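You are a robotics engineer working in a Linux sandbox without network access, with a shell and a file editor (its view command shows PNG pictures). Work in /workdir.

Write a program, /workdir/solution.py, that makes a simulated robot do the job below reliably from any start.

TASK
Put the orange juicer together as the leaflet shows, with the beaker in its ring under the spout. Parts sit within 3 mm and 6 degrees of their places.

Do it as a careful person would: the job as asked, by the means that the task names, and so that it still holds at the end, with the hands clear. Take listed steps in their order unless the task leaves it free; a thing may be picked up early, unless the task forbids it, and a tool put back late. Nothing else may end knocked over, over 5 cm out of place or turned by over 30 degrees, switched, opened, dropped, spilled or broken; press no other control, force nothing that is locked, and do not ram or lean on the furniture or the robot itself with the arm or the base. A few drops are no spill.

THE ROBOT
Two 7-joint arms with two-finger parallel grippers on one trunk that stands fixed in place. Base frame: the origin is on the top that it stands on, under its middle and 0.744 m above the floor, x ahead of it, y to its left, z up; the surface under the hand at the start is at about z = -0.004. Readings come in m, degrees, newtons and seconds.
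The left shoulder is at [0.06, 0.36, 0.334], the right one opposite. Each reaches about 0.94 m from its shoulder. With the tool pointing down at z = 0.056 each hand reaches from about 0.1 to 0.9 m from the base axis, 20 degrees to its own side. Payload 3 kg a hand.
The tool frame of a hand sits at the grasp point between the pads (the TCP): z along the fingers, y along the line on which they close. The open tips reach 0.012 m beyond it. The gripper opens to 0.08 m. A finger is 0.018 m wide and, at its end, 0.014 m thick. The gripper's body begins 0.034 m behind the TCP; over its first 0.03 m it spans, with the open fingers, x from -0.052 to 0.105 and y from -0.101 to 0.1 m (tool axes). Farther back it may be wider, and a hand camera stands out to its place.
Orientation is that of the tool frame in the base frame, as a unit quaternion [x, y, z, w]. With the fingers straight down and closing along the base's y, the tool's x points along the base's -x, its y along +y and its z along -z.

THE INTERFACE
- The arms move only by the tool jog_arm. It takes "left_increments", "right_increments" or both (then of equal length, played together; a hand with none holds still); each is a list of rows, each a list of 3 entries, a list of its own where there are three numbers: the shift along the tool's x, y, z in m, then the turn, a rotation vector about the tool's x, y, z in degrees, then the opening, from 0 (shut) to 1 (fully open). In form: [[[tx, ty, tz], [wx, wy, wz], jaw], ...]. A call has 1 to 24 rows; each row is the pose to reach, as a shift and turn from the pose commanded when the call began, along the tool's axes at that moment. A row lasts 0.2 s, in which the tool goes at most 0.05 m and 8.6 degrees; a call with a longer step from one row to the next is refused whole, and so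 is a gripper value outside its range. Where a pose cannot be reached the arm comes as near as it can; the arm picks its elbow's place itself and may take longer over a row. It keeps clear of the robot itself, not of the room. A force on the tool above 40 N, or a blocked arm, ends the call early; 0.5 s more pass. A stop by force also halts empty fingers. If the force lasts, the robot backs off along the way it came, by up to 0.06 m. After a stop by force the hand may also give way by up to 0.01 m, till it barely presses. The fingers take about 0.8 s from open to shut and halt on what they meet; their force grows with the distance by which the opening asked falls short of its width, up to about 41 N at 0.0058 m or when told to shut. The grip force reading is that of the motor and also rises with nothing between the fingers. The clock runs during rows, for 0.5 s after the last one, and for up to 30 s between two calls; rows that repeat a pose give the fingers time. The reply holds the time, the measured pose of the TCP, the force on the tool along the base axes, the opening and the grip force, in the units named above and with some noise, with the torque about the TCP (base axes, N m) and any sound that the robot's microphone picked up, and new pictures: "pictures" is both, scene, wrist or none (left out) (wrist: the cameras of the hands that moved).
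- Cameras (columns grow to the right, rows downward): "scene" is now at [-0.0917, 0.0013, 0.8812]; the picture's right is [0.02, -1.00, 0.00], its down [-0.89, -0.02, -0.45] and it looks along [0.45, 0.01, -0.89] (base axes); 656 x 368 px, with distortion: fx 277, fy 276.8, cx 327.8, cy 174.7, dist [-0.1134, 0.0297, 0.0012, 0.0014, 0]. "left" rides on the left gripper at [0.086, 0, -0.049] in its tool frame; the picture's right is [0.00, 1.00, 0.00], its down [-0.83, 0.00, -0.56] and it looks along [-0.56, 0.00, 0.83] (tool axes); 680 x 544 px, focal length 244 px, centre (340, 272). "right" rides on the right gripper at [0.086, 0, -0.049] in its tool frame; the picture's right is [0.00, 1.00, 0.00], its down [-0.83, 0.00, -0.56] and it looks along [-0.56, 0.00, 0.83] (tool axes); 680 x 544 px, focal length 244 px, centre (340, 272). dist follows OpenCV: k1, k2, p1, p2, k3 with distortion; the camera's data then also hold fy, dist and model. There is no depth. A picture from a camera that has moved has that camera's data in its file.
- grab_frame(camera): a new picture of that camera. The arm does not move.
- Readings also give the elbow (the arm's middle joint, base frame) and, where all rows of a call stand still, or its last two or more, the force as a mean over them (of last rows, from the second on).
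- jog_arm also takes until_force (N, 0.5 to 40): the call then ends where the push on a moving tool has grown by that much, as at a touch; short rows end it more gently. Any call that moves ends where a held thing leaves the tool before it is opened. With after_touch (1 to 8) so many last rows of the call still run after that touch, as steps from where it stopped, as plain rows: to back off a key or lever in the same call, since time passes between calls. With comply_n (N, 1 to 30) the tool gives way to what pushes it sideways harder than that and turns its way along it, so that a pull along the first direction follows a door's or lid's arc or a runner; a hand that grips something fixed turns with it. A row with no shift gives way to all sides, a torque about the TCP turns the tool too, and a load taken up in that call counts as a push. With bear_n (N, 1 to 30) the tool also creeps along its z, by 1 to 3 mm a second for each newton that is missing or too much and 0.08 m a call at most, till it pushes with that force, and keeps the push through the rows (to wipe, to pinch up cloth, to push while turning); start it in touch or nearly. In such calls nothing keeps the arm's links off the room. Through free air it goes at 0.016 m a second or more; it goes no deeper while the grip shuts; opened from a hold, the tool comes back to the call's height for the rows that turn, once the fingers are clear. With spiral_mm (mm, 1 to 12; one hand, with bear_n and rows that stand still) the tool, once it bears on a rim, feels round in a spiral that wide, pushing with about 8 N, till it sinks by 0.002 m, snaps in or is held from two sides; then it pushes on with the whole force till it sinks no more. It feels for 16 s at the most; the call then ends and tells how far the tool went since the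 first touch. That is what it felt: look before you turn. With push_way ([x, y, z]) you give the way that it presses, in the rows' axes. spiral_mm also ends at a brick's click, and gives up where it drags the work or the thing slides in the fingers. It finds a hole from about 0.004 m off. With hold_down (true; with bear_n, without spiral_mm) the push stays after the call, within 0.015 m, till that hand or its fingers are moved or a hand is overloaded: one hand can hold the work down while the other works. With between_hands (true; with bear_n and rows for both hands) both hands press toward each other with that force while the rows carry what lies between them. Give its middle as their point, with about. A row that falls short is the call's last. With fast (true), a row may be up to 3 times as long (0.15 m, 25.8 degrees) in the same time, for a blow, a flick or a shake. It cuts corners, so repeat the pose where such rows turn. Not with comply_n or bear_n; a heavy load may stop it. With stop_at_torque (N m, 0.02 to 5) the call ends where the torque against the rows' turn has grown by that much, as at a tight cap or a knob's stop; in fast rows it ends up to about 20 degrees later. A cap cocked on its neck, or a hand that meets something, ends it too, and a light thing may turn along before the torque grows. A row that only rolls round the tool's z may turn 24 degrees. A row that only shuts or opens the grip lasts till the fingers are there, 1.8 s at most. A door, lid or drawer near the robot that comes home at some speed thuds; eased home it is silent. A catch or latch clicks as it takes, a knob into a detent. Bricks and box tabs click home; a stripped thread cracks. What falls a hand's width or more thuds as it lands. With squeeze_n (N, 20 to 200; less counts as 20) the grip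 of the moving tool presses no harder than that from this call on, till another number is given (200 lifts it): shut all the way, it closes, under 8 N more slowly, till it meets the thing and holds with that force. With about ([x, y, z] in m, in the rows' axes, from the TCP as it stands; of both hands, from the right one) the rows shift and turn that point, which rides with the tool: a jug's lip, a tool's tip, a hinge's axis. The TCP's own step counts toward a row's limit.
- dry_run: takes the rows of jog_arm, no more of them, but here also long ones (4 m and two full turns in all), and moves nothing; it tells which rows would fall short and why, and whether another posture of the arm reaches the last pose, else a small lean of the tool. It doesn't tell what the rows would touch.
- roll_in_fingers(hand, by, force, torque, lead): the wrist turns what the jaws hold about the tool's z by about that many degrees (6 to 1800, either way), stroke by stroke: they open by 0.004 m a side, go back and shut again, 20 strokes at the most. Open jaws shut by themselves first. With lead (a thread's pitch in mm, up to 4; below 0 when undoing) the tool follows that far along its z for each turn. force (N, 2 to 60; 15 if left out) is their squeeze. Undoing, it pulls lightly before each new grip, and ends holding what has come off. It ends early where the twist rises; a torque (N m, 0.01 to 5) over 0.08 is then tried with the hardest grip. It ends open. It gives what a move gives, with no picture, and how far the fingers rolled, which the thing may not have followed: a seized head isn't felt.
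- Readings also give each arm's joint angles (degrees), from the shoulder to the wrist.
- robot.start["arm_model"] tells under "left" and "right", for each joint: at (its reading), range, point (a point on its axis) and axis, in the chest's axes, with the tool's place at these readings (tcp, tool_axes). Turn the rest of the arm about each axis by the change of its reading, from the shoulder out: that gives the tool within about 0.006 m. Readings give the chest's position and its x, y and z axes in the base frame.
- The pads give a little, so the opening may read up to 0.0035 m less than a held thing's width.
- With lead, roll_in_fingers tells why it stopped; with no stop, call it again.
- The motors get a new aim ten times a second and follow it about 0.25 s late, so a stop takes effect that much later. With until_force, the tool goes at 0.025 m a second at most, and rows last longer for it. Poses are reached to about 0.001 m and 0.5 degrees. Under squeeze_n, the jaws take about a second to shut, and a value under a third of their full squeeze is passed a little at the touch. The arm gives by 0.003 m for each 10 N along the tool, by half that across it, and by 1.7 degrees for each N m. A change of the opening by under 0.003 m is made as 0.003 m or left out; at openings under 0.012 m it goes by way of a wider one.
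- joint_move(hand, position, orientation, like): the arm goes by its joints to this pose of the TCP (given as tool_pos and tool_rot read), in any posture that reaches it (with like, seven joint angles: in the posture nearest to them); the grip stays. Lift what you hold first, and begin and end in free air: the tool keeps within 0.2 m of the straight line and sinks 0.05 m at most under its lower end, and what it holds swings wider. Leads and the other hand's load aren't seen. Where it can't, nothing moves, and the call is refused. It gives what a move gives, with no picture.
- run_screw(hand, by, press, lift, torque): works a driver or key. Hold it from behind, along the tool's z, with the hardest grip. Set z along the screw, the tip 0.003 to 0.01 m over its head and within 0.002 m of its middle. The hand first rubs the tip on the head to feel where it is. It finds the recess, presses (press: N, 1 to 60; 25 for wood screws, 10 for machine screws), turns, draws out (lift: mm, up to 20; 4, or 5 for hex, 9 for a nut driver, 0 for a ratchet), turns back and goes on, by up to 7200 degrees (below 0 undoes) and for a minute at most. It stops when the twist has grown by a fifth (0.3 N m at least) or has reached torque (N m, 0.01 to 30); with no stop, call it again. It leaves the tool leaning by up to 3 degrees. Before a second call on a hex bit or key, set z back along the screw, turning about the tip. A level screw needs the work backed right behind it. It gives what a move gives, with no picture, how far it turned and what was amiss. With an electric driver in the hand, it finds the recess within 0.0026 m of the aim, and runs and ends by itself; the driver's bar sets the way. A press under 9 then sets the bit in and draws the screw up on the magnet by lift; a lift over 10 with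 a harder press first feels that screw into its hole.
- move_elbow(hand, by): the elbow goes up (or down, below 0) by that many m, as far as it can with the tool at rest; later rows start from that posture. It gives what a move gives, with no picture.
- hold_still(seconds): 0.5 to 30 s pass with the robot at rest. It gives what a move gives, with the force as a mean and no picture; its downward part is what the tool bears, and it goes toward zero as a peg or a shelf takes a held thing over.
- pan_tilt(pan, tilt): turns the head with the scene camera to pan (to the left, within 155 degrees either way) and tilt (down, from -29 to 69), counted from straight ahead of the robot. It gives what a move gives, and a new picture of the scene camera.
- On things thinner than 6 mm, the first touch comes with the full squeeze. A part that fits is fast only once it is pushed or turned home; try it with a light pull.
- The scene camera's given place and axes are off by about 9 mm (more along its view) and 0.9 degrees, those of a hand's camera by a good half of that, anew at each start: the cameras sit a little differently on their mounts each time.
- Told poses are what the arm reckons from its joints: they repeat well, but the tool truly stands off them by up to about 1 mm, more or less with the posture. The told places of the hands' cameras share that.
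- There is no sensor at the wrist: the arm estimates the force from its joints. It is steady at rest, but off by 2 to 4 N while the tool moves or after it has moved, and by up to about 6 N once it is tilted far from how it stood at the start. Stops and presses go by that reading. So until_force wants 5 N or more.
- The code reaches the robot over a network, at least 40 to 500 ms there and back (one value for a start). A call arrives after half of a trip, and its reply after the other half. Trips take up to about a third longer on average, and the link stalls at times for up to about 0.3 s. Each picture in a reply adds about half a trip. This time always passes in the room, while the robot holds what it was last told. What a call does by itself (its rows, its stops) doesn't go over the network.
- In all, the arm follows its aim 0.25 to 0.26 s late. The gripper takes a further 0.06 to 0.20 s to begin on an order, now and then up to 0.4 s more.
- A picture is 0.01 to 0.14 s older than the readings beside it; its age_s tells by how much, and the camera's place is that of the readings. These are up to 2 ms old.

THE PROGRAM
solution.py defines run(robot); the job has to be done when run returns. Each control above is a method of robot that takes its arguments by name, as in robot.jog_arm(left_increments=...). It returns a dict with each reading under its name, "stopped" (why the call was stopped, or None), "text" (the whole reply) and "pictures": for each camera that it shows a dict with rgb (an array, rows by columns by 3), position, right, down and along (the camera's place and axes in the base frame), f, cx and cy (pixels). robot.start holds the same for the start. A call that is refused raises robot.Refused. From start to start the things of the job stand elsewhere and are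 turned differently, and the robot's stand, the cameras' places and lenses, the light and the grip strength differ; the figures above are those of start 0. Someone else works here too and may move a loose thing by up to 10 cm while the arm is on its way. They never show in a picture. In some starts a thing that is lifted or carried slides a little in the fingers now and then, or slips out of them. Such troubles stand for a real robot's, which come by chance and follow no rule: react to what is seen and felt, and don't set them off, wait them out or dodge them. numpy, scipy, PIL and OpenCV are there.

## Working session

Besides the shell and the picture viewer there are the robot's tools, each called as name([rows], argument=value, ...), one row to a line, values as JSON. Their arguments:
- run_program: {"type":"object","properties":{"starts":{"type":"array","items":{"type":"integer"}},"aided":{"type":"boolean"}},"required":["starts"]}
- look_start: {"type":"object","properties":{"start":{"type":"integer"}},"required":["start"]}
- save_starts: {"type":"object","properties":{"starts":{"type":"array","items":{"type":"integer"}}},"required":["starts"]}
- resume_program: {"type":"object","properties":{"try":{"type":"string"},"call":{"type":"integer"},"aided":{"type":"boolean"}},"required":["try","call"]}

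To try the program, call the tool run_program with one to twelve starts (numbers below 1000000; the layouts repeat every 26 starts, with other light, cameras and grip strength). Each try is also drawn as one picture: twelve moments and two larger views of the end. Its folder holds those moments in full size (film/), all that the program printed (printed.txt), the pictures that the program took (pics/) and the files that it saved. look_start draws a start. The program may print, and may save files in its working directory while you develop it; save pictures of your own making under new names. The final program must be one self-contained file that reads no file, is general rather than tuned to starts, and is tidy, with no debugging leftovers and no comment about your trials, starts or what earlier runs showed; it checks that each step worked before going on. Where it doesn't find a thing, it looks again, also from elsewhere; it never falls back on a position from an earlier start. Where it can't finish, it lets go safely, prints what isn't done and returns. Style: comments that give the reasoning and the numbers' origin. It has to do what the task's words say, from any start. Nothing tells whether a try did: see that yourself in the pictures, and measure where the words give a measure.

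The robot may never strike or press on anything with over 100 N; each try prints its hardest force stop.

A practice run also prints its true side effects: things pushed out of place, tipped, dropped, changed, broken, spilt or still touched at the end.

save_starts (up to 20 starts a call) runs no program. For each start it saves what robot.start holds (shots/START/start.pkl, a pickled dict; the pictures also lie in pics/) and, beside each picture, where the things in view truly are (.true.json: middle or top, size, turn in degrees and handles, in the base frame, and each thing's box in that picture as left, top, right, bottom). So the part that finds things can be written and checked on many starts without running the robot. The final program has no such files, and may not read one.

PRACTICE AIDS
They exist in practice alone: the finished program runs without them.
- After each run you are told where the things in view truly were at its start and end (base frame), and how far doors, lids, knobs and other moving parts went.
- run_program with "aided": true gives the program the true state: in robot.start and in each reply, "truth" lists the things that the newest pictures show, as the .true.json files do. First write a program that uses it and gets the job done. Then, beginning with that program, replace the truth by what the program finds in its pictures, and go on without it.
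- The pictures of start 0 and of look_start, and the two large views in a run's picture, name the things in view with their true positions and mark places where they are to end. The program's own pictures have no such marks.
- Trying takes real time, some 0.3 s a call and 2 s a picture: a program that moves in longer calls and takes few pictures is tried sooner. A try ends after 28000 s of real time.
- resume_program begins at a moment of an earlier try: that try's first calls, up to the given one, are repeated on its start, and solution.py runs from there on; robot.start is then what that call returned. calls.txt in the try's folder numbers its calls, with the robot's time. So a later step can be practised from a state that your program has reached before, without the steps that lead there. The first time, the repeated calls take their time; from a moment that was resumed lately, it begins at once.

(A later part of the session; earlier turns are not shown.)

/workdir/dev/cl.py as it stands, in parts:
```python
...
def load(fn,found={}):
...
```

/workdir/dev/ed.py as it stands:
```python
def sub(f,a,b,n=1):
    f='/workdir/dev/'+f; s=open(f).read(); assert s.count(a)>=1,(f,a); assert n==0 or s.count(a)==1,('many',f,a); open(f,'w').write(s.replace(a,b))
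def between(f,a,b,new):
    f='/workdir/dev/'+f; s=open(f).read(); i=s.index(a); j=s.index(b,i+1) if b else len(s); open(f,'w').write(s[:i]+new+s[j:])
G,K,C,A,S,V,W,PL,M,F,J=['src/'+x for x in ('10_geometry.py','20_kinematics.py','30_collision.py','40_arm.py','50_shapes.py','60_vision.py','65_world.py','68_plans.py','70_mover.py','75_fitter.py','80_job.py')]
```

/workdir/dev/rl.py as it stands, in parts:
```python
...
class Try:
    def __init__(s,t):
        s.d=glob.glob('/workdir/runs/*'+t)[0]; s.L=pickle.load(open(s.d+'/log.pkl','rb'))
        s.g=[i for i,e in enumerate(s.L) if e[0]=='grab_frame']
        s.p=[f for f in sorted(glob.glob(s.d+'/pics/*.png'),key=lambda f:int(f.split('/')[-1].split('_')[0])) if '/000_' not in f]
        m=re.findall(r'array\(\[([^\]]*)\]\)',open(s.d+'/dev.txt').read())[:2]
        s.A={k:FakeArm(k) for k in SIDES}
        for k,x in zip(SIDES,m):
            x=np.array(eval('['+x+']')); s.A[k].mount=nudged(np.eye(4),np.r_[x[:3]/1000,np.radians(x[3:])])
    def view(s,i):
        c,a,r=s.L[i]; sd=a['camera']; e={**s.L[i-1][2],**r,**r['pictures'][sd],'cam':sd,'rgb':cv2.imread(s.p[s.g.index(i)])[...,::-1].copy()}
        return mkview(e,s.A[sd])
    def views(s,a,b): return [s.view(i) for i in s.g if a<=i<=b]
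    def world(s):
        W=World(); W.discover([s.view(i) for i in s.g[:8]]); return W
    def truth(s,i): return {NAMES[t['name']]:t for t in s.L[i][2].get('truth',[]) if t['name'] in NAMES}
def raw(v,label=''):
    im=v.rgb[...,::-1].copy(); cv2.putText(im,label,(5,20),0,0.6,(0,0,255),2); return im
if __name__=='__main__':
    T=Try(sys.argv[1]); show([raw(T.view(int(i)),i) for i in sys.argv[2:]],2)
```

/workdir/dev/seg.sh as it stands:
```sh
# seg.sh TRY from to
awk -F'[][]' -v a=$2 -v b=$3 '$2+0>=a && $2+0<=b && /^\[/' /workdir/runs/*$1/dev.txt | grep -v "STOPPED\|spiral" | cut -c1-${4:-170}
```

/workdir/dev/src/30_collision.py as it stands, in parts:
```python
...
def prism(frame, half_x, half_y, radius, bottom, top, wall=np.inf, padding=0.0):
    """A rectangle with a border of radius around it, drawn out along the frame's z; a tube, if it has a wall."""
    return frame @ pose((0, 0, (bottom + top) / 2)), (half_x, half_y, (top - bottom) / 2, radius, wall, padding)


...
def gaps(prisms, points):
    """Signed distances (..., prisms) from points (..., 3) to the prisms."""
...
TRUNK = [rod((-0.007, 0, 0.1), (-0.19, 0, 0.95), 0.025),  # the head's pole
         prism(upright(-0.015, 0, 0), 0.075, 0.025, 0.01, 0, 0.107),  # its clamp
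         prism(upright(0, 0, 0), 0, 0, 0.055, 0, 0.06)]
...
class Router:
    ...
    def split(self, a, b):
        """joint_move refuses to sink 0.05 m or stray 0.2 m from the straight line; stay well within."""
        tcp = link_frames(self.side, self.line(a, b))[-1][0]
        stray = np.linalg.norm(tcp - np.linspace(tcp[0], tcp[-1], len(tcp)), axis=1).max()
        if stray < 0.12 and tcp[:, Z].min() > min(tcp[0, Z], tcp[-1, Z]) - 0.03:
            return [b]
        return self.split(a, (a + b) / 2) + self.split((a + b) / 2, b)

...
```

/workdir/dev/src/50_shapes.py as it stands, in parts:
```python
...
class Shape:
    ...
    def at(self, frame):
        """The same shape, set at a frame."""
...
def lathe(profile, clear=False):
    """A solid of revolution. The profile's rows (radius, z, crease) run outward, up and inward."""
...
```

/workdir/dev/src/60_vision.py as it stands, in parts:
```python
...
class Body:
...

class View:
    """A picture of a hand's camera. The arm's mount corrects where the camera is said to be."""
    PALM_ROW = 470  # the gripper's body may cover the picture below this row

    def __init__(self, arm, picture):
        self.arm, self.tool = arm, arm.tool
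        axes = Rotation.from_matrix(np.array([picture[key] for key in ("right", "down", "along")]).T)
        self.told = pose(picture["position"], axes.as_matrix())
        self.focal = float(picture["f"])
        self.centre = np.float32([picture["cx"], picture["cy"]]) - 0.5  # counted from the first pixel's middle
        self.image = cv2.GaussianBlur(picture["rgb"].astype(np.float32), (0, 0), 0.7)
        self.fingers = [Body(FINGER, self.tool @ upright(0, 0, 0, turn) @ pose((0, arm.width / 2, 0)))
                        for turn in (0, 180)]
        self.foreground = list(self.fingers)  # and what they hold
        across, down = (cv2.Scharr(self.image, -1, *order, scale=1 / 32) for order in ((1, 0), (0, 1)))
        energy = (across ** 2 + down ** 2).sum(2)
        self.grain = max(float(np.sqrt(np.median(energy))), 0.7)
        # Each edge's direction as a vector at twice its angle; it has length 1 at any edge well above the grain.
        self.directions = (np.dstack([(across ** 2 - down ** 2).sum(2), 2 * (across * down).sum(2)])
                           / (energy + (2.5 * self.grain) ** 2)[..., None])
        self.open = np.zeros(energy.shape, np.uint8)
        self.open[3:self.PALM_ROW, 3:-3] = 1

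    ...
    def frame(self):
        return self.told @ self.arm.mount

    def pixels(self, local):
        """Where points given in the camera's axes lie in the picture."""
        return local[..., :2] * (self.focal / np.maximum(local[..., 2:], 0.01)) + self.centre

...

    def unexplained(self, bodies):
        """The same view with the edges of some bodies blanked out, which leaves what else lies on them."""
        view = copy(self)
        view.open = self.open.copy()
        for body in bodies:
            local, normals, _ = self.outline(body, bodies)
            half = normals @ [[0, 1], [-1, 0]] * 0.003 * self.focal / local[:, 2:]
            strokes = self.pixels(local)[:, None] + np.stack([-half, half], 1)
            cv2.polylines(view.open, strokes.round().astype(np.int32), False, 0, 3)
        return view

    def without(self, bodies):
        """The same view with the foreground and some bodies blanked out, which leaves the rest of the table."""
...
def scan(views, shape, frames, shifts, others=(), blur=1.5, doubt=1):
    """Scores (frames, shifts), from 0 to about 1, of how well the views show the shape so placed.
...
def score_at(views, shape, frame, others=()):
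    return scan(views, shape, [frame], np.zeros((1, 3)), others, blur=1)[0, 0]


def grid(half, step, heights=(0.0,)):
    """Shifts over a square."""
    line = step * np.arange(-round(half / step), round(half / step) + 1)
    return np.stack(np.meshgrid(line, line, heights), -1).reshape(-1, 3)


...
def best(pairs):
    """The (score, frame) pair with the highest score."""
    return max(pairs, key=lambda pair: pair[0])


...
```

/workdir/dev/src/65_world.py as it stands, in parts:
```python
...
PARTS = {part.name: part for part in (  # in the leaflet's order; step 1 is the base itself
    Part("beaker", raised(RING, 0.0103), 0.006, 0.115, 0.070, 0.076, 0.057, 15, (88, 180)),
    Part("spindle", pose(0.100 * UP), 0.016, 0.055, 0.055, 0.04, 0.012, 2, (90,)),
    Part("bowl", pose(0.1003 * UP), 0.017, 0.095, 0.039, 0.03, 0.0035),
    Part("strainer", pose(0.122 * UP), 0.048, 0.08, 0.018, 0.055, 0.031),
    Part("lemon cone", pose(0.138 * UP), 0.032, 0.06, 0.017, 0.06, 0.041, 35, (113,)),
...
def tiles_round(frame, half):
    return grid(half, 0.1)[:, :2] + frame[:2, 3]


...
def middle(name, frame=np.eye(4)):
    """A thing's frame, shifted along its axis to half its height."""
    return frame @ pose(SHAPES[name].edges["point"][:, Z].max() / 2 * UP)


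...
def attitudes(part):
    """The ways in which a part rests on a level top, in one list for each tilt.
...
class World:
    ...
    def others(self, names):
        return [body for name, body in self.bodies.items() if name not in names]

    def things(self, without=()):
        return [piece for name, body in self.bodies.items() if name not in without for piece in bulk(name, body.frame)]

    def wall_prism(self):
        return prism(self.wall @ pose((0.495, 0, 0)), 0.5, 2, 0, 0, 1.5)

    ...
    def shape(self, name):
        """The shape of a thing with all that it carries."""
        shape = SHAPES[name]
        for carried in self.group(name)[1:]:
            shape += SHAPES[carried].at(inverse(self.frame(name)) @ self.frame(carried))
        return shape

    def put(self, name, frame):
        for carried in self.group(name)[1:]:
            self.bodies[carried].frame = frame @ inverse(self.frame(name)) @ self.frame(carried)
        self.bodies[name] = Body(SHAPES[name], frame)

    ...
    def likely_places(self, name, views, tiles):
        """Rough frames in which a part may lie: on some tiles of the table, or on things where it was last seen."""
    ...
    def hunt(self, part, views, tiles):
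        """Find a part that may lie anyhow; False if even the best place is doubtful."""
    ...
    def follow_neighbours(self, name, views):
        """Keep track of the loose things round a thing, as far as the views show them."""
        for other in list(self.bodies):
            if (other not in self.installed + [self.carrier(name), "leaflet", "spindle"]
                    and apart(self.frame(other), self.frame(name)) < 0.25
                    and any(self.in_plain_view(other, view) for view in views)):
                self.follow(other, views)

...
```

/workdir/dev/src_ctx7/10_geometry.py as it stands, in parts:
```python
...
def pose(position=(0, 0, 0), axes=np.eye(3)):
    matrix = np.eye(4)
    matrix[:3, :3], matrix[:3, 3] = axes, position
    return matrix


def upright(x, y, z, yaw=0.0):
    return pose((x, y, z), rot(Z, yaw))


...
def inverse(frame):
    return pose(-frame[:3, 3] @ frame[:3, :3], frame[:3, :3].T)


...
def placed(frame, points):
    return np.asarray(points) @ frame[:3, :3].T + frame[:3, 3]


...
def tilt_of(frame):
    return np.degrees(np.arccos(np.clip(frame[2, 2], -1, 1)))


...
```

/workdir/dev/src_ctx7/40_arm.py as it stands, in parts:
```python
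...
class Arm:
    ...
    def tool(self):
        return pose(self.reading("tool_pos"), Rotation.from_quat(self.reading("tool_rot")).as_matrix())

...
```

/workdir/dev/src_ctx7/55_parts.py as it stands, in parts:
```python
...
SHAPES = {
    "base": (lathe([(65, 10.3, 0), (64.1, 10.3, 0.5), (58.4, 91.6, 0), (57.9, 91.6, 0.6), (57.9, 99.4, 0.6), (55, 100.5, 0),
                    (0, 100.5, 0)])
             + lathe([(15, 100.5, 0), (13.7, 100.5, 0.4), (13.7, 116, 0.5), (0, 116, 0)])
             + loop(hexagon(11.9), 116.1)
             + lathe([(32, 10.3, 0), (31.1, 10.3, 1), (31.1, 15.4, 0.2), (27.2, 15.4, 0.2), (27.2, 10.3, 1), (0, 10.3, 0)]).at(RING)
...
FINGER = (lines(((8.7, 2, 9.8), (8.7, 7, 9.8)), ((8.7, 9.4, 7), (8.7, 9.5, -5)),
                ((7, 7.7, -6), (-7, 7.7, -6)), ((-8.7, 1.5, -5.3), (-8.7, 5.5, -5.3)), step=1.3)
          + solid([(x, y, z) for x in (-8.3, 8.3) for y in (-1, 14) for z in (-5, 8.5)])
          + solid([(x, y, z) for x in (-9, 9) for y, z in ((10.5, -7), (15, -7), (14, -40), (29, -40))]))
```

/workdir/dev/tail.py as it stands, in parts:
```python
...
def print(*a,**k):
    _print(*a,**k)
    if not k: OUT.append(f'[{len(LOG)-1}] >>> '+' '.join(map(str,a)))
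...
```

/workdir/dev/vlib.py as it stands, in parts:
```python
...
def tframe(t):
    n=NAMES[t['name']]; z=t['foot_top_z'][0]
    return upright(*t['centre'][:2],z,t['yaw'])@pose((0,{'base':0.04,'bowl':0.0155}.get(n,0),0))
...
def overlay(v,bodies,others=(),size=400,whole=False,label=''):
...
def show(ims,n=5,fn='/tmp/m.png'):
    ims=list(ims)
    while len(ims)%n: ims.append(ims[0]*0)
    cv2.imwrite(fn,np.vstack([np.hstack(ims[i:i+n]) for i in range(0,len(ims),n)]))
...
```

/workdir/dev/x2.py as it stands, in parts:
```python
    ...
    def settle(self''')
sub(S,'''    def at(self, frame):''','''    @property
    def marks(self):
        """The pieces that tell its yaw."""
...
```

```bash
cd /workdir/dev && sh seg.sh 030_start151 36 310 170 | grep -v "PLAN [sblco][poter][iwrmav]\|travel\|follow base" | head -40; echo; sed -n '/bowl is in its/,/strainer is in its/p' ../runs/030_start145/dev.txt | grep -v "STOPPED\|travel" | cut -c1-150 | head -34; grep -h "SEATED? .* False" ../runs/030*/dev.txt
```

```text
[37] discover 8 -0.13 
[47]    follow beaker 1 True [0.63, 0.63, 0.11, 0.09] moved 0.8 err [-0.4  0.9 -0.1]
[51]    follow beaker 1 True [0.63, 0.66, 0.24, 0.26] moved 0.2 err [-0.2  0.8 -0.1]
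[55]    follow beaker 1 True [0.65, 0.64, 0.25, 0.14] moved 0.2 err [-0.4  1.  -0.1]
[61]    grip 1.11 0.89 change [-0.2 -0.   0.5 -0.1 -0.2  0. ] w 56.40 err [-0.2  0.1 -0.6]
[66]    grip 1.27 1.01 change [-0.2  0.1 -0.3  0.1  0.1  0. ] w 56.40 err [-0.7  0.4 -0.6]
[68] >>> Trying again: the beaker slipped out of the fingers.
[82] HUNT beaker 4 True score 0.44 share 0.28 [458.8  20.3  25.7] cerr [206.2  77.1  -2.6] tilt 83/97 level False
[96] HUNT beaker 4 True score 0.43 share 0.24 [471.2  19.1   5.7] cerr [218.3  75.  -18. ] tilt 76/97 level False
[96] RESCUE right pitch -20 -8 skew 0 at [-5.8  0.1 29.2] w 54.97 end 87.60
[107]    follow beaker 1 False [0.01] moved 0.0 cerr [218.3  75.  -18. ] tilt 76/97
[108] >>> Trying again: the beaker is not where it was.
[128] HUNT beaker 4 True score 0.46 share 0.25 [462.9  23.   -4.5] cerr [210.   79.1 -28.4] tilt 76/97 level False
[128] RESCUE left pitch -20 -8 skew 15 at [-24.    2.9  34.3] w 49.81 end 87.61
[134]    follow beaker 1 False [-0.0] moved 0.0 cerr [210.   79.1 -28.4] tilt 76/97
[135] >>> Trying again: the beaker is not where it was.
[152] HUNT beaker 4 True score 0.41 share 0.25 [469.2  18.3  12.4] cerr [216.4  74.3 -11.4] tilt 76/97 level False
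[152] RESCUE right pitch -10 2 skew 0 at [-5.8  0.1 29.2] w 54.78 end 87.87
[164]    follow beaker 1 False [0.13] moved 0.0 cerr [216.4  74.3 -11.4] tilt 76/97
[165] >>> Trying again: the beaker is not where it was.
[185] HUNT beaker 4 True score 0.43 share 0.23 [467.1  20.1   6.3] cerr [213.9  76.3 -18.2] tilt 77/97 level False
[185] RESCUE left pitch -20 -9 skew 0 at [-5.8 -0.  29.1] w 54.99 end 87.87
[191]    follow beaker 1 False [-0.0] moved 0.0 cerr [213.9  76.3 -18.2] tilt 77/97
[192] >>> Trying again: the beaker is not where it was.
[207] HUNT beaker 4 True score 0.42 share 0.23 [466.4  20.3   5.3] cerr [213.4  76.4 -18.9] tilt 76/97 level False
[207] RESCUE right pitch -30 -18 skew 0 at [-5.8  0.1 29.2] w 55.20 end 88.48
[217]    follow beaker 1 False [-0.02] moved 0.0 cerr [213.4  76.4 -18.9] tilt 76/97
[218] >>> Trying again: the beaker is not where it was.
[240] HUNT beaker 4 True score 0.40 share 0.23 [465.3  18.6  11. ] cerr [212.3  74.6 -12.7] tilt 76/97 level False
[240] RESCUE left pitch 40 28 skew 0 at [-5.8  0.1 29.2] w 55.20 end 87.66
[246]    follow beaker 1 False [0.25] moved 0.0 cerr [212.3  74.6 -12.7] tilt 76/97
[247] >>> Trying again: the beaker is not where it was.
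[263] HUNT beaker 4 True score 0.44 share 0.24 [465.6  22.7  -2.1] cerr [212.1  79.  -26.9] tilt 77/97 level False
[263] RESCUE right pitch 50 39 skew 0 at [-24.4   0.1  33.3] w 47.45 end 88.26
[275]    follow beaker 1 True [0.48] moved 7.9 cerr [216.2  84.6 -26.7] tilt 73/97
[279]    follow beaker 1 True [0.48] moved 0.3 cerr [215.3  85.2 -27.3] tilt 75/97
[281] >>> Trying again: the right hand did not arrive: stopped in row 2 (right hand): the force on the tool changed by as much as was asked; the commanded pose now lies o
[302]    follow orange cone 4 True [0.81] moved 11.0 err [ 0.1 -0.3 -0.1]
[302] HUNT beaker 4 True score 0.48 share 0.24 [473.3  23.2  -9. ] cerr [220.   79.6 -34.5] tilt 78/97 level False
[302] >>> Not done, since the beaker could not be fitted. Still to be fitted: beaker, spindle, bowl, strainer, lemon cone, orange cone, cover.

[220] >>> The bowl is in its place.
[220] PLAN strainer 4.09 ('left', -10, True) cpu 2 t 339.90
[225]    follow strainer 1 True [0.65, 0.66, 0.18, 0.11] moved 0.3 err [-0.7  0.1 -0.3]
[229]    follow strainer 1 True [0.56, 0.54, 0.22, 0.2] moved 0.2 err [-0.6  0.2 -0.3]
[233]    follow strainer 1 True [0.49, 0.52, 0.25, 0.25] moved 0.4 err [-0.9 -0.2 -0.3]
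[239]    grip 0.12 0.55 change [-4.4 -0.2 -0.7 -0.4 23.9  0.1] w 31.10 cerr [-1.3 -1.1  2.9] tilt 24/26
[244]    grip 0.42 0.59 change [ 5.8 -0.1 12.6  0.3 20.5 -0.3] w 31.10 cerr [  0.7  -0.4 -11.1] tilt 21/2
[244]    follow base 1 True [0.64] moved 0.5 err [ 0.4  0.  -0.1] yaw 1.1
[247]    grip 1.00 0.48 change [ 1.4  0.1  1.1  0.7 -0.8 -0.9] w 31.10 cerr [ -2.    2.1 -12.4] tilt 1/19
[247]    follow base 1 True [0.64] moved 0.4 err [ 0.7 -0.2 -0.1] yaw 0.4
[249]    lower [ 0.1  0.1 25. ] F [ 0.5  1.2 -0.3]
[251]    grip 0.01 0.44 change [ -4.6   0.1 -15.3   1.1 -28.9  -0.8] w 31.10 cerr [-2.2  3.5  7.9] tilt 29/18
[251] >>> The strainer stays 0.046 m over its seat.
[256]    grip 0.54 0.96 change [ 8.   0.2 15.5 -0.6 26.6  0.5] w 31.10 cerr [ -1.7   0.7 -14.5] tilt 26/11
[256]    follow base 1 True [0.61] moved 0.2 err [ 0.6 -0.1 -0.1] yaw -1.8
[259]    grip 1.14 0.91 change [-0.7  0.1  0.5 -0.   0.1 -0. ] w 31.10 cerr [ -7.    5.4 -12.1] tilt 0/15
[259]    follow base 1 True [0.68] moved 0.3 err [ 0.6 -0.3 -0.1] yaw -0.4
[261]    lower [ 0.1 -0.8 33.4] F [-0.4  2.  -2.1]
[262] spiral ['the left tool went since the first touch: [0.0003, -0.0014, -0.0013]']
[263]    lower [ 1.  -1.8 32.2] F [ 1.2  1.6 -0.1]
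[265]    grip -0.00 1.16 change [ 7.9 -0.1 14.   0.2  7.8 -0.3] w 31.10 cerr [ -9.    6.4 -29. ] tilt 8/23
[265] >>> The strainer stays 0.015 m over its seat.
[270]    grip 0.21 0.73 change [-8.2  0.2 14.5 -0.1  6.  -0. ] w 31.10 cerr [-22.5  16.6 -29.9] tilt 6/31
[270]    follow base 1 True [0.61] moved 1.1 err [ 1.6 -0.6 -0.1] yaw 0.5
[273]    grip 0.99 0.91 change [-1.3 -0.   0.9 -0.1  0.4  0.3] w 31.10 cerr [-26.7  18.6 -26.7] tilt 1/37
[273]    follow base 1 True [0.75] moved 0.4 err [ 1.2 -0.6 -0.1] yaw 0.5
[275]    lower [ 0.7 -0.  11.3] F [ 1.5  1.  -1.6]
[276] spiral ['the left tool went since the first touch: [-0.0009, 0.0001, -0.0007]']
[277]    lower [-1.4 -0.5 10.5] F [ 3.7 -0.5  1.2]
[279]    grip -0.01 0.59 change [ -6.9  -0.1 -14.9  -0.4 -27.9   0.4] w 30.40 cerr [-26.4  20.8  10.4] tilt 28/21
[279] >>> The strainer stays 0.048 m over its seat.
[280] >>> Trying again: the strainer does not go in.
[286]    lower [ -22.7  229.6 -124. ] F [1.8 1.5 0.3]
[301]    follow base 4 True [0.74] moved 2.7 err [-0.7  1.1 -0.1] yaw -0.5
[135] SEATED? bowl False level 0.54 free 0.37 score 0.09 [-0.  0.  0.] t0 [0.  0.  0.1] t0 err [ 0.9  0.3 -0.4] yaw 95.5
[321] SEATED? orange cone False level 0.24 free 0.29 score 0.79 [-1.6 -2.2  0. ] t0 [0.9 0.2 3.8] t1 err [ 1.2  0.7 -1. ]
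```

```bash
cd /workdir/dev && cat > t1.py <<'EOF'
from rl import *
T=Try('030_start145'); ims=[cv2.resize(raw(T.view(i),str(i)),None,fx=0.66,fy=0.66,interpolation=cv2.INTER_AREA) for i in (233,239,244,247,256,270)]
show(ims,3)
for i in range(233,248):
    c,a,r=T.L[i]
    if 'left_tool_pos' in r: print(i,c,r['time'],np.array(r['left_tool_pos'])*1000,r['left_grip_width'],r['left_grasp_force'],r['left_force'],r['stopped'])
print({k:v for k,v in T.truth(233)['strainer'].items()})
EOF
python3 t1.py
```

```text
235 jog_arm 355.0 [ 140.9 -224.3   10.2] 0.0549 0.1 [0.9, -0.5, 0.8] None
236 jog_arm 356.4 [ 140.9 -224.3   10.2] 0.0311 30.9 [0.9, -0.8, 0.9] None
237 jog_arm 357.9 [ 141.  -223.8   80.1] 0.0311 30.8 [0.4, -0.1, -1.8] None
238 hold_still 359.2 [ 140.9 -223.8   79.9] 0.0311 30.9 [0.6, -0.3, -2.2] None
240 joint_move 361.6 [274.5 -39.5 211.9] 0.0311 30.7 [-0.9, 1.0, -2.2] None
241 joint_move 364.0 [300.6  69.1 209.7] 0.0311 30.7 [0.5, 1.8, -1.3] None
243 hold_still 365.1 [300.6  69.1 209.7] 0.0311 31.6 [0.5, 2.0, -1.1] None
245 jog_arm 367.0 [305.   64.2 201.1] 0.0311 30.9 [0.6, 1.5, -1.8] None
246 hold_still 368.1 [305.   64.1 201.1] 0.0311 30.9 [0.4, 1.5, -1.9] None
{'name': 'pulp strainer', 'centre': [0.142, -0.224, -0.001], 'size': [0.126, 0.126, 0.016], 'yaw': 96.0, 'tilt': 0, 'foot_top_z': [-0.009, 0.007]}
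```

View /tmp/m.png

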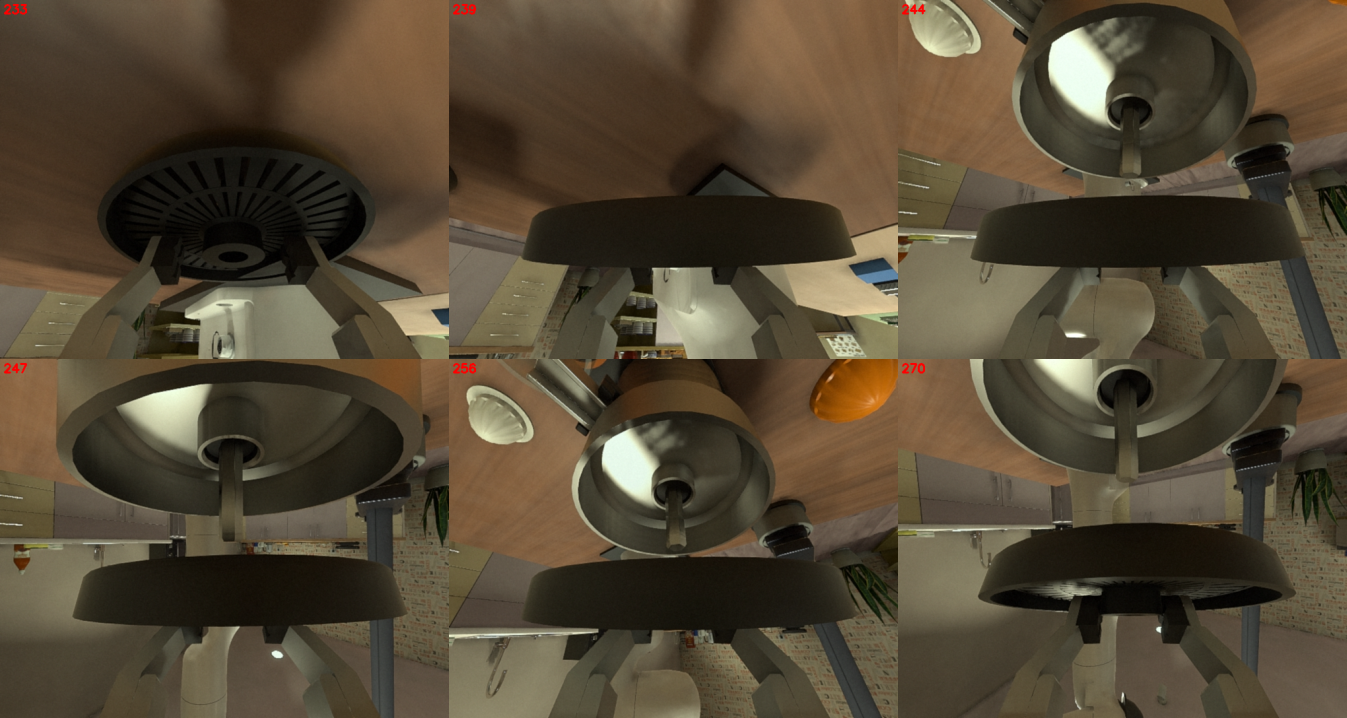

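```bash
cd /workdir/dev && cat > t1.py <<'EOF'
from rl import *
T=Try('030_start151'); V=T.views(69,82)
def crop(v,p,size=450,s=2.5):
    c0=v.pixels(placed(inverse(v.frame),np.array(p)[None]))[0]; M=np.array([[s,0,size/2-s*c0[0]],[0,s,size/2-s*c0[1]]]); im=cv2.warpAffine(v.rgb[...,::-1].copy(),M,(size,size),flags=cv2.INTER_CUBIC); return ((im/255.)**0.65*255).astype(np.uint8)
t=T.truth(82)['beaker']; print(t)
show([crop(v,t['centre']) for v in V]+[cv2.resize(raw(T.view(i))[:,68:612],(450,450)) for i in (66,82)],3)
EOF
python3 t1.py
```

```text
{'name': 'juice beaker', 'centre': [0.258, -0.02, 0.033], 'size': [0.058, 0.057, 0.075], 'yaw': -1.0, 'tilt': 97, 'foot_top_z': [-0.011, 0.078]}
```

View /tmp/m.png

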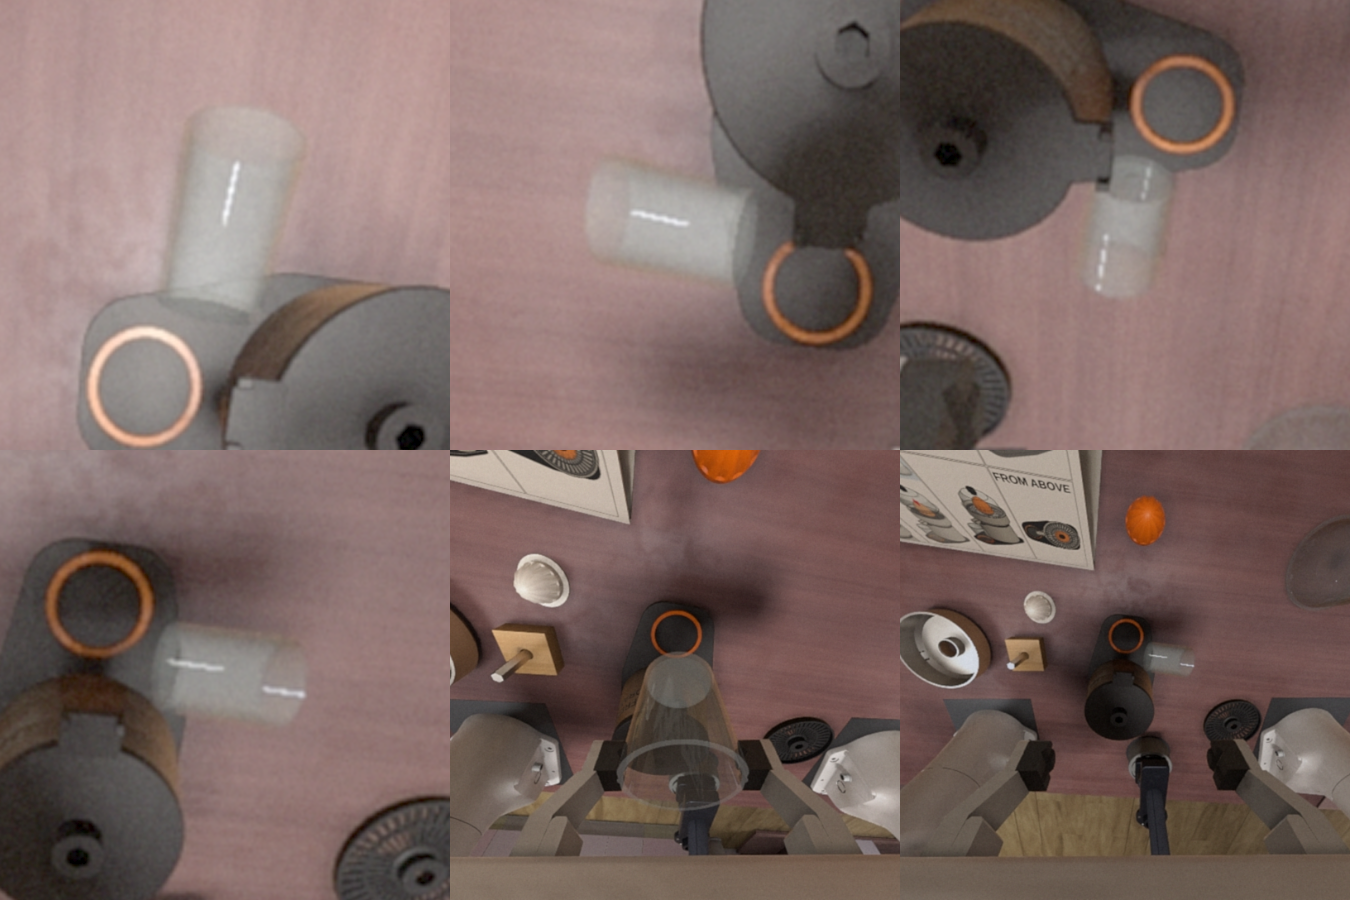

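```bash
cd /workdir/dev && cat > t4.py <<'EOF'
from rl import *
T=Try('030_start151'); W=T.world(); n='beaker'
for a,b,last in ((69,82,(0.29,0.05)),(83,96,(0.46,0.02)),(110,128,(0.46,0.02))):
    W.put(n,upright(*last,W.table)); t0=time.process_time()
    V=T.views(a,b); W.follow_neighbours(n,V); U=[v.unexplained(W.others([n])) for v in V]; print(a)
    for r in W.likely_places(n,U,tiles_round(W.frame(n),0.2)):
        s,f=W.settle(n,U,r); pts=placed(f,SHAPES[n].edges['point'])
        if s>0.13: print('  ',(middle(n,r)[:3,3]*1000).round(),round(tilt_of(r)),'->',(middle(n,f)[:3,3]*1000).round(),round(tilt_of(f)),f'{s:.2f} {score_at(U,SHAPES[n],f,W.others([n])):.2f} low {1000*(pts[:,2].min()-W.table):.0f} pen {1000*gaps(W.things([n]),pts).min():.0f}')
EOF
OMP_NUM_THREADS=1 python3 t4.py
```

```text
69
   [478.  58.  28.] 88 -> [470.  57.  21.] 82 0.33 0.50 low -9 pen -19
   [462.  58.  28.] 88 -> [464.  57.  32.] 83 0.27 0.43 low 2 pen -19
   [494.  58.  28.] 88 -> [481.  57.  13.] 82 0.33 0.50 low -18 pen -21
   [260. -22.  31.] 88 -> [259. -20.  35.] 84 0.15 0.34 low 6 pen -7
83
   [256. -24.  28.] 88 -> [258. -19.  32.] 96 0.15 0.38 low -1 pen -8
   [460.  56.  31.] 88 -> [476.  54.  20.] 76 0.23 0.41 low -14 pen -18
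110
   [460.  56.  37.] 88 -> [468.  56.  18.] 76 0.23 0.42 low -15 pen -19
```

```bash
cd /workdir/dev && cat > t1.py <<'EOF'
from rl import *
T=Try('030_start151'); W=T.world(); n='beaker'
W.put(n,upright(0.29,0.05,W.table)); V=T.views(69,82); W.follow_neighbours(n,V); U=[v.unexplained(W.others([n])) for v in V]
C=[W.settle(n,U,r) for r in W.likely_places(n,U,tiles_round(W.frame(n),0.2))]
f=best(C)[1]; g=best([c for c in C if middle(n,c[1])[0,3]<0.3])[1]
print(W.frame('orange cone')[:3,3])
show([overlay(v,[Body(SHAPES[n],q)],W.others([n]),size=340) for q in (f,g) for v in U],4)
EOF
OMP_NUM_THREADS=1 python3 t1.py
```

```text
[ 0.47  0.03 -0.  ]
```

View /tmp/m.png

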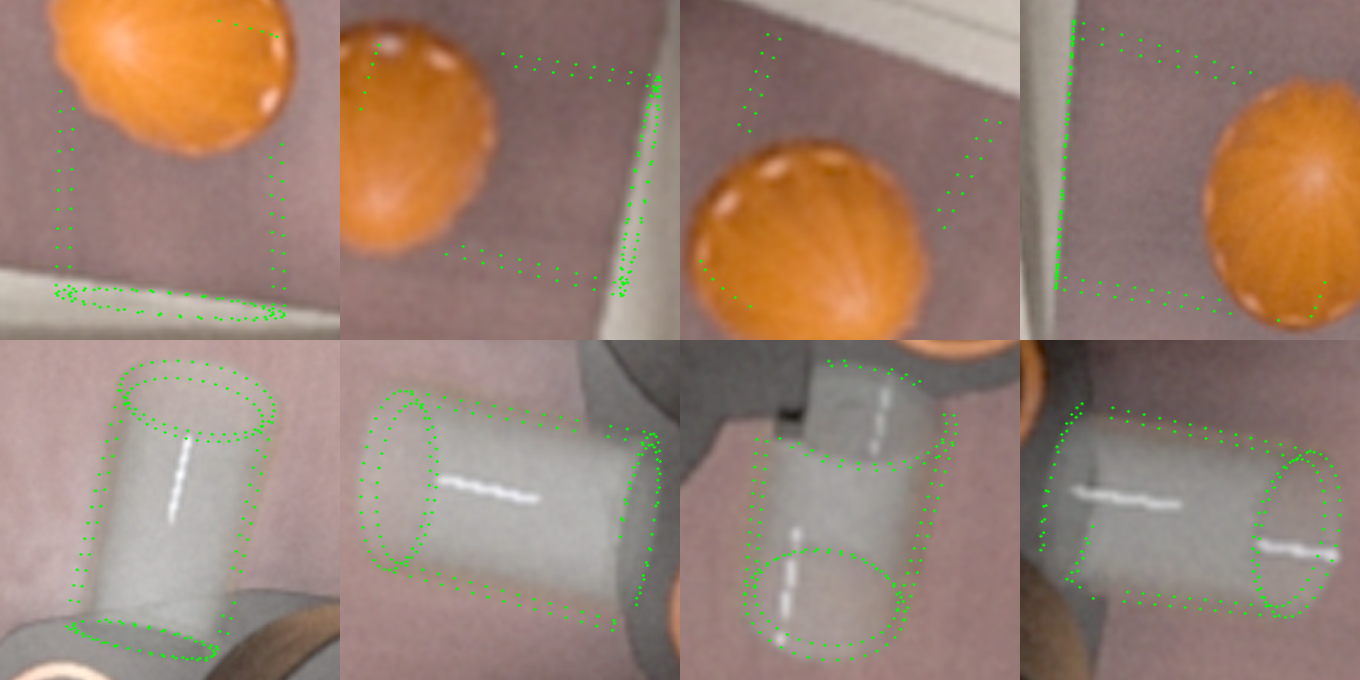

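```bash
cd /workdir/dev && cat > hb.py <<'EOF'
# benchmark of hunts from logs
from rl import *
import os
def cached_world(T):
    f='/workdir/dev/cache/'+T.d.split('/')[-1]+'.pkl'; os.makedirs('/workdir/dev/cache',exist_ok=True)
    if not os.path.exists(f):
        W=T.world(); pickle.dump(({n:b.frame for n,b in W.bodies.items()},W.table,W.wall,{k:a.mount for k,a in T.A.items()}),open(f,'wb'))
    fr,tb,wl,mo=pickle.load(open(f,'rb')); W=World(); W.table=tb; W.wall=wl; W.bodies={n:Body(SHAPES[n],x) for n,x in fr.items()}
    for k in mo: T.A[k].mount=mo[k]
    return W
def cases(names,pat='0[2-9]*'):
    for d in sorted(glob.glob('/workdir/runs/'+pat)):
        if not os.path.exists(d+'/dev.txt'): continue
        H=[(int(i),n) for i,n in re.findall(r'\[(\d+)\] HUNT ([a-z ]+?) 4 ',open(d+'/dev.txt').read()) if n in names]
        if not H: continue
        T=Try(d.split('/')[-1])
        if len(T.g)!=len(T.p): continue
        for i,n in H:
            g=[k for k in T.g if k<=i]; tr={}
            for k in g[-4:]: tr.update(T.truth(k))
            if n not in tr: continue
            al={}
            for k in g: al.update(T.truth(k))
            def make(T=T,i=i,n=n,g=g,al=al):
                W=cached_world(T); V=[T.view(k) for k in g[-4:]]
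                for k,t in al.items():
                    if k not in (n,'leaflet'): W.bodies[k]=Body(SHAPES[k],tframe(t))
                W.installed=list(PARTS)[:list(PARTS).index(n)]
                W.bodies[n]=Body(SHAPES[n],upright(*np.mean([v.tool[:2,3] for v in V],0),W.table)); return W,V
            yield d.split('/')[-1].replace('_start','/')+f'@{i}',n,tr[n],make
def cerr(n,f,t): return np.linalg.norm(placed(middle(n,f),(0,-0.0155*(n=='bowl'),0))-t['centre'])*1000
def bench(names,pat='0[2-9]*',part=None,cond=lambda t:True):
    import vlib
    LB=[]; _b=vlib.best
    def b2(p): p=list(p); LB[:]=p; return _b(p)
    vlib.best=b2
    for k,(lab,n,t,make) in enumerate(c for c in cases(names,pat) if cond(c[2])):
        if part is not None and k%2!=part: continue
        W,V=make(); t0=time.process_time(); r=W.hunt(PARTS[n],V,tiles_round(W.frame(n),0.2)); f=W.frame(n)
        ok=lambda f:cerr(n,f,t)<5 and (abs(tilt_of(f)-t['tilt'])<6 or n=='spindle' and abs(180-tilt_of(f)-t['tilt'])<6)
        print(lab,n[:3],t['tilt'],'ok' if ok(f) else f'BAD {cerr(n,f,t):.0f}mm t{tilt_of(f):.0f}','' if r else 'DOUBT',f"{max([s for s,f in LB if ok(f)],default=0):.2f}/{max([s for s,f in LB if cerr(n,f,t)>15],default=0):.2f}",f'{time.process_time()-t0:.0f}s',flush=True)
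    vlib.best=_b
if __name__=='__main__':
    from collections import Counter
    print(Counter((n,t['tilt']>10) for l,n,t,m in cases(list(PARTS))))
EOF
python3 hb.py; for p in 0 1; do OMP_NUM_THREADS=1 python3 -c "
from hb import *
bench(['beaker'],part=$p,cond=lambda t:t['tilt']>10)" > /tmp/o$p.txt 2>&1 & done; wait; sort /tmp/o0.txt /tmp/o1.txt
```

```text
Counter({('spindle', True): 24, ('beaker', True): 20, ('orange cone', True): 17, ('lemon cone', False): 6, ('beaker', False): 6, ('orange cone', False): 6, ('strainer', False): 5, ('spindle', False): 5, ('lemon cone', True): 5, ('bowl', False): 4, ('cover', False): 3})
028/104@70 bea 88 ok  0.27/0.19 19s
028/106@122 bea 88 ok  0.30/0.12 19s
028/106@77 bea 88 ok  0.33/0.15 19s
028/89@139 bea 88 ok  0.24/0.13 19s
028/89@85 bea 88 BAD 59mm t58  0.26/0.28 19s
028/89@98 bea 88 ok  0.25/0.15 19s
028/90@109 bea 88 ok  0.35/0.13 19s
028/90@157 bea 88 ok  0.34/0.10 18s
028/90@70 bea 88 ok  0.36/0.11 19s
029/139@103 bea 88 ok  0.42/0.24 19s
029/139@73 bea 88 ok  0.24/0.16 18s
030/151@128 bea 97 BAD 224mm t76  0.00/0.24 18s
030/151@152 bea 97 BAD 263mm t94 DOUBT 0.00/0.12 18s
030/151@185 bea 97 BAD 224mm t77 DOUBT 0.00/0.19 18s
030/151@207 bea 97 BAD 225mm t76  0.00/0.22 17s
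030/151@240 bea 97 BAD 226mm t76  0.00/0.24 17s
030/151@263 bea 97 BAD 225mm t77  0.00/0.23 17s
030/151@302 bea 97 BAD 228mm t75  0.00/0.19 17s
030/151@82 bea 97 BAD 237mm t82  0.00/0.32 18s
030/151@96 bea 97 BAD 262mm t95 DOUBT 0.00/0.12 18s
```

```bash
cd /workdir/dev && cat > x3.py <<'EOF'
from ed import *
between(V,"        self.image = cv2.GaussianBlur(picture","    @property\n    def frame",'''        self.fingers = [Body(FINGER, self.tool @ upright(0, 0, 0, turn) @ pose((0, arm.width / 2, 0)))
                        for turn in (0, 180)]
        self.foreground = list(self.fingers)  # and what they hold
        self.image, self.grain, self.directions = edges_in(picture["rgb"], 0.7)
        self.open = np.zeros(self.image.shape[:2], np.uint8)
        self.open[3:self.PALM_ROW, 3:-3] = 1

''')
sub(V,'''class View:''','''def edges_in(image, blur):
    """The blurred image, its grain, and each edge's direction as a vector at twice its angle.

    That vector has length 1 at any edge well above the grain.
    """
    image = cv2.GaussianBlur(image.astype(np.float32), (0, 0), blur)
    across, down = (cv2.Scharr(image, -1, *order, scale=1 / 32) for order in ((1, 0), (0, 1)))
    energy = (across ** 2 + down ** 2).sum(2)
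    grain = max(float(np.sqrt(np.median(energy))), 0.5 / blur)
    directions = np.dstack([(across ** 2 - down ** 2).sum(2), 2 * (across * down).sum(2)])
    return image, grain, directions / (energy + (2.5 * grain) ** 2)[..., None]


class View:''')
sub(V,'''    def unexplained(self''','''    def softened(self, blur):
        """The same view with less grain, in which faint and soft edges show too."""
        view = copy(self)
        view.image, view.grain, view.directions = edges_in(self.image, blur)
        return view

    def unexplained(self''')
EOF
PYTHONPATH=. python3 x3.py; cat > t5.py <<'EOF'
from hb import *
import vlib
n='beaker'; det=SHAPES[n]
simple=lathe([(0,0,0),(25.5,0.8,0.4),(28.3,75,0.4),(0,75,0)])
res={}
for k,(lab,_,t,make) in enumerate(cases([n])):
    if k%2!=int(sys.argv[1]): continue
    W,V=make(); out=[]
    for sh,bl in ((det,0),(simple,0),(simple,1.2),(simple,2),(det,1.2)):
        SHAPES[n]=sh
        U=[(v.softened(bl) if bl else v).unexplained(W.others([n])) for v in V]; B=[v.without(W.others([n])) for v in U]
        c=middle(n); s=sh.at(inverse(c)); g=attitudes(PARTS[n])[1 if t['tilt']>10 else 0]; h=t['centre'][2]
        frames=[pose((x,y,h),a) for x,y in tiles_round(W.frame(n),0.2) for a in g]; S=grid(0.048,0.004)
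        sc=scan(B,s,frames,S,blur=2,doubt=15); P=np.array(frames)[:,None,:3,3]+S
        solids=TRUNK+W.things([n,'cover'])+[W.wall_prism(),prism(W.frame("leaflet"),0.21,0.1,0.015,0,0.1)]
        sc[gaps(solids,P).min(-1)<-0.003]=-1; d=np.linalg.norm(P-t['centre'],axis=2)
        out.append(f'{sc[d<0.008].max(initial=0):.2f}/{sc[d>0.05].max():.2f}')
    SHAPES[n]=det; print(lab,t['tilt'],f'g{V[0].grain:.1f} {V[0].softened(1.2).grain:.1f}',*out,flush=True)
EOF
for p in 0 1; do OMP_NUM_THREADS=1 python3 t5.py $p > /tmp/o$p.txt 2>&1 & done; wait; sort /tmp/o0.txt /tmp/o1.txt
```

```text
028/104@107 0 g1.9 1.3 0.40/0.08 0.35/0.06 0.35/0.08 0.28/0.11 0.42/0.11
028/104@70 88 g1.9 1.4 0.24/0.19 0.27/0.13 0.35/0.15 0.39/0.16 0.31/0.25
028/106@122 88 g1.5 1.1 0.29/0.22 0.35/0.20 0.40/0.21 0.42/0.23 0.33/0.24
028/106@160 0 g1.5 1.2 0.41/0.09 0.35/0.09 0.36/0.10 0.33/0.12 0.42/0.11
028/106@77 88 g2.6 1.8 0.24/0.18 0.30/0.16 0.37/0.18 0.40/0.22 0.31/0.23
028/89@139 88 g1.9 1.6 0.26/0.22 0.33/0.17 0.37/0.20 0.38/0.21 0.30/0.25
028/89@180 0 g1.7 1.3 0.42/0.09 0.36/0.09 0.38/0.11 0.36/0.11 0.46/0.11
028/89@85 88 g1.7 1.3 0.25/0.15 0.29/0.15 0.34/0.18 0.37/0.19 0.29/0.17
028/89@98 88 g1.9 1.4 0.21/0.18 0.28/0.14 0.31/0.17 0.35/0.17 0.24/0.19
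028/90@109 88 g1.9 1.5 0.30/0.21 0.39/0.12 0.45/0.13 0.49/0.15 0.35/0.24
028/90@157 88 g2.0 1.5 0.29/0.18 0.36/0.13 0.42/0.14 0.46/0.15 0.34/0.21
028/90@204 0 g2.1 1.7 0.41/0.09 0.37/0.07 0.38/0.10 0.35/0.13 0.42/0.11
028/90@70 88 g1.7 1.2 0.32/0.20 0.37/0.14 0.44/0.16 0.46/0.17 0.38/0.24
029/139@103 88 g1.9 1.5 0.30/0.29 0.40/0.19 0.47/0.21 0.51/0.21 0.35/0.34
029/139@145 0 g1.8 1.4 0.37/0.09 0.33/0.06 0.33/0.08 0.28/0.10 0.38/0.11
029/139@73 88 g1.9 1.5 0.27/0.29 0.35/0.18 0.40/0.20 0.43/0.21 0.31/0.34
030/147@74 9 g1.5 1.2 0.10/0.08 0.09/0.08 0.09/0.09 0.08/0.09 0.10/0.09
030/151@128 97 g1.8 1.1 0.12/0.14 0.15/0.13 0.21/0.17 0.23/0.20 0.17/0.17
030/151@152 97 g1.8 1.1 0.12/0.14 0.15/0.13 0.22/0.17 0.24/0.20 0.16/0.18
030/151@185 97 g1.8 1.1 0.12/0.13 0.15/0.12 0.21/0.17 0.24/0.19 0.17/0.17
030/151@207 97 g1.8 1.1 0.12/0.13 0.15/0.12 0.21/0.16 0.23/0.18 0.17/0.17
030/151@240 97 g1.8 1.1 0.12/0.14 0.15/0.13 0.21/0.17 0.24/0.19 0.16/0.18
030/151@263 97 g1.8 1.1 0.12/0.13 0.15/0.12 0.21/0.17 0.24/0.19 0.16/0.16
030/151@302 97 g1.8 1.1 0.13/0.16 0.15/0.14 0.22/0.19 0.24/0.20 0.18/0.19
030/151@82 97 g2.2 1.6 0.12/0.24 0.18/0.13 0.22/0.15 0.23/0.16 0.15/0.26
030/151@96 97 g1.8 1.1 0.13/0.13 0.16/0.12 0.22/0.16 0.25/0.18 0.17/0.16
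```

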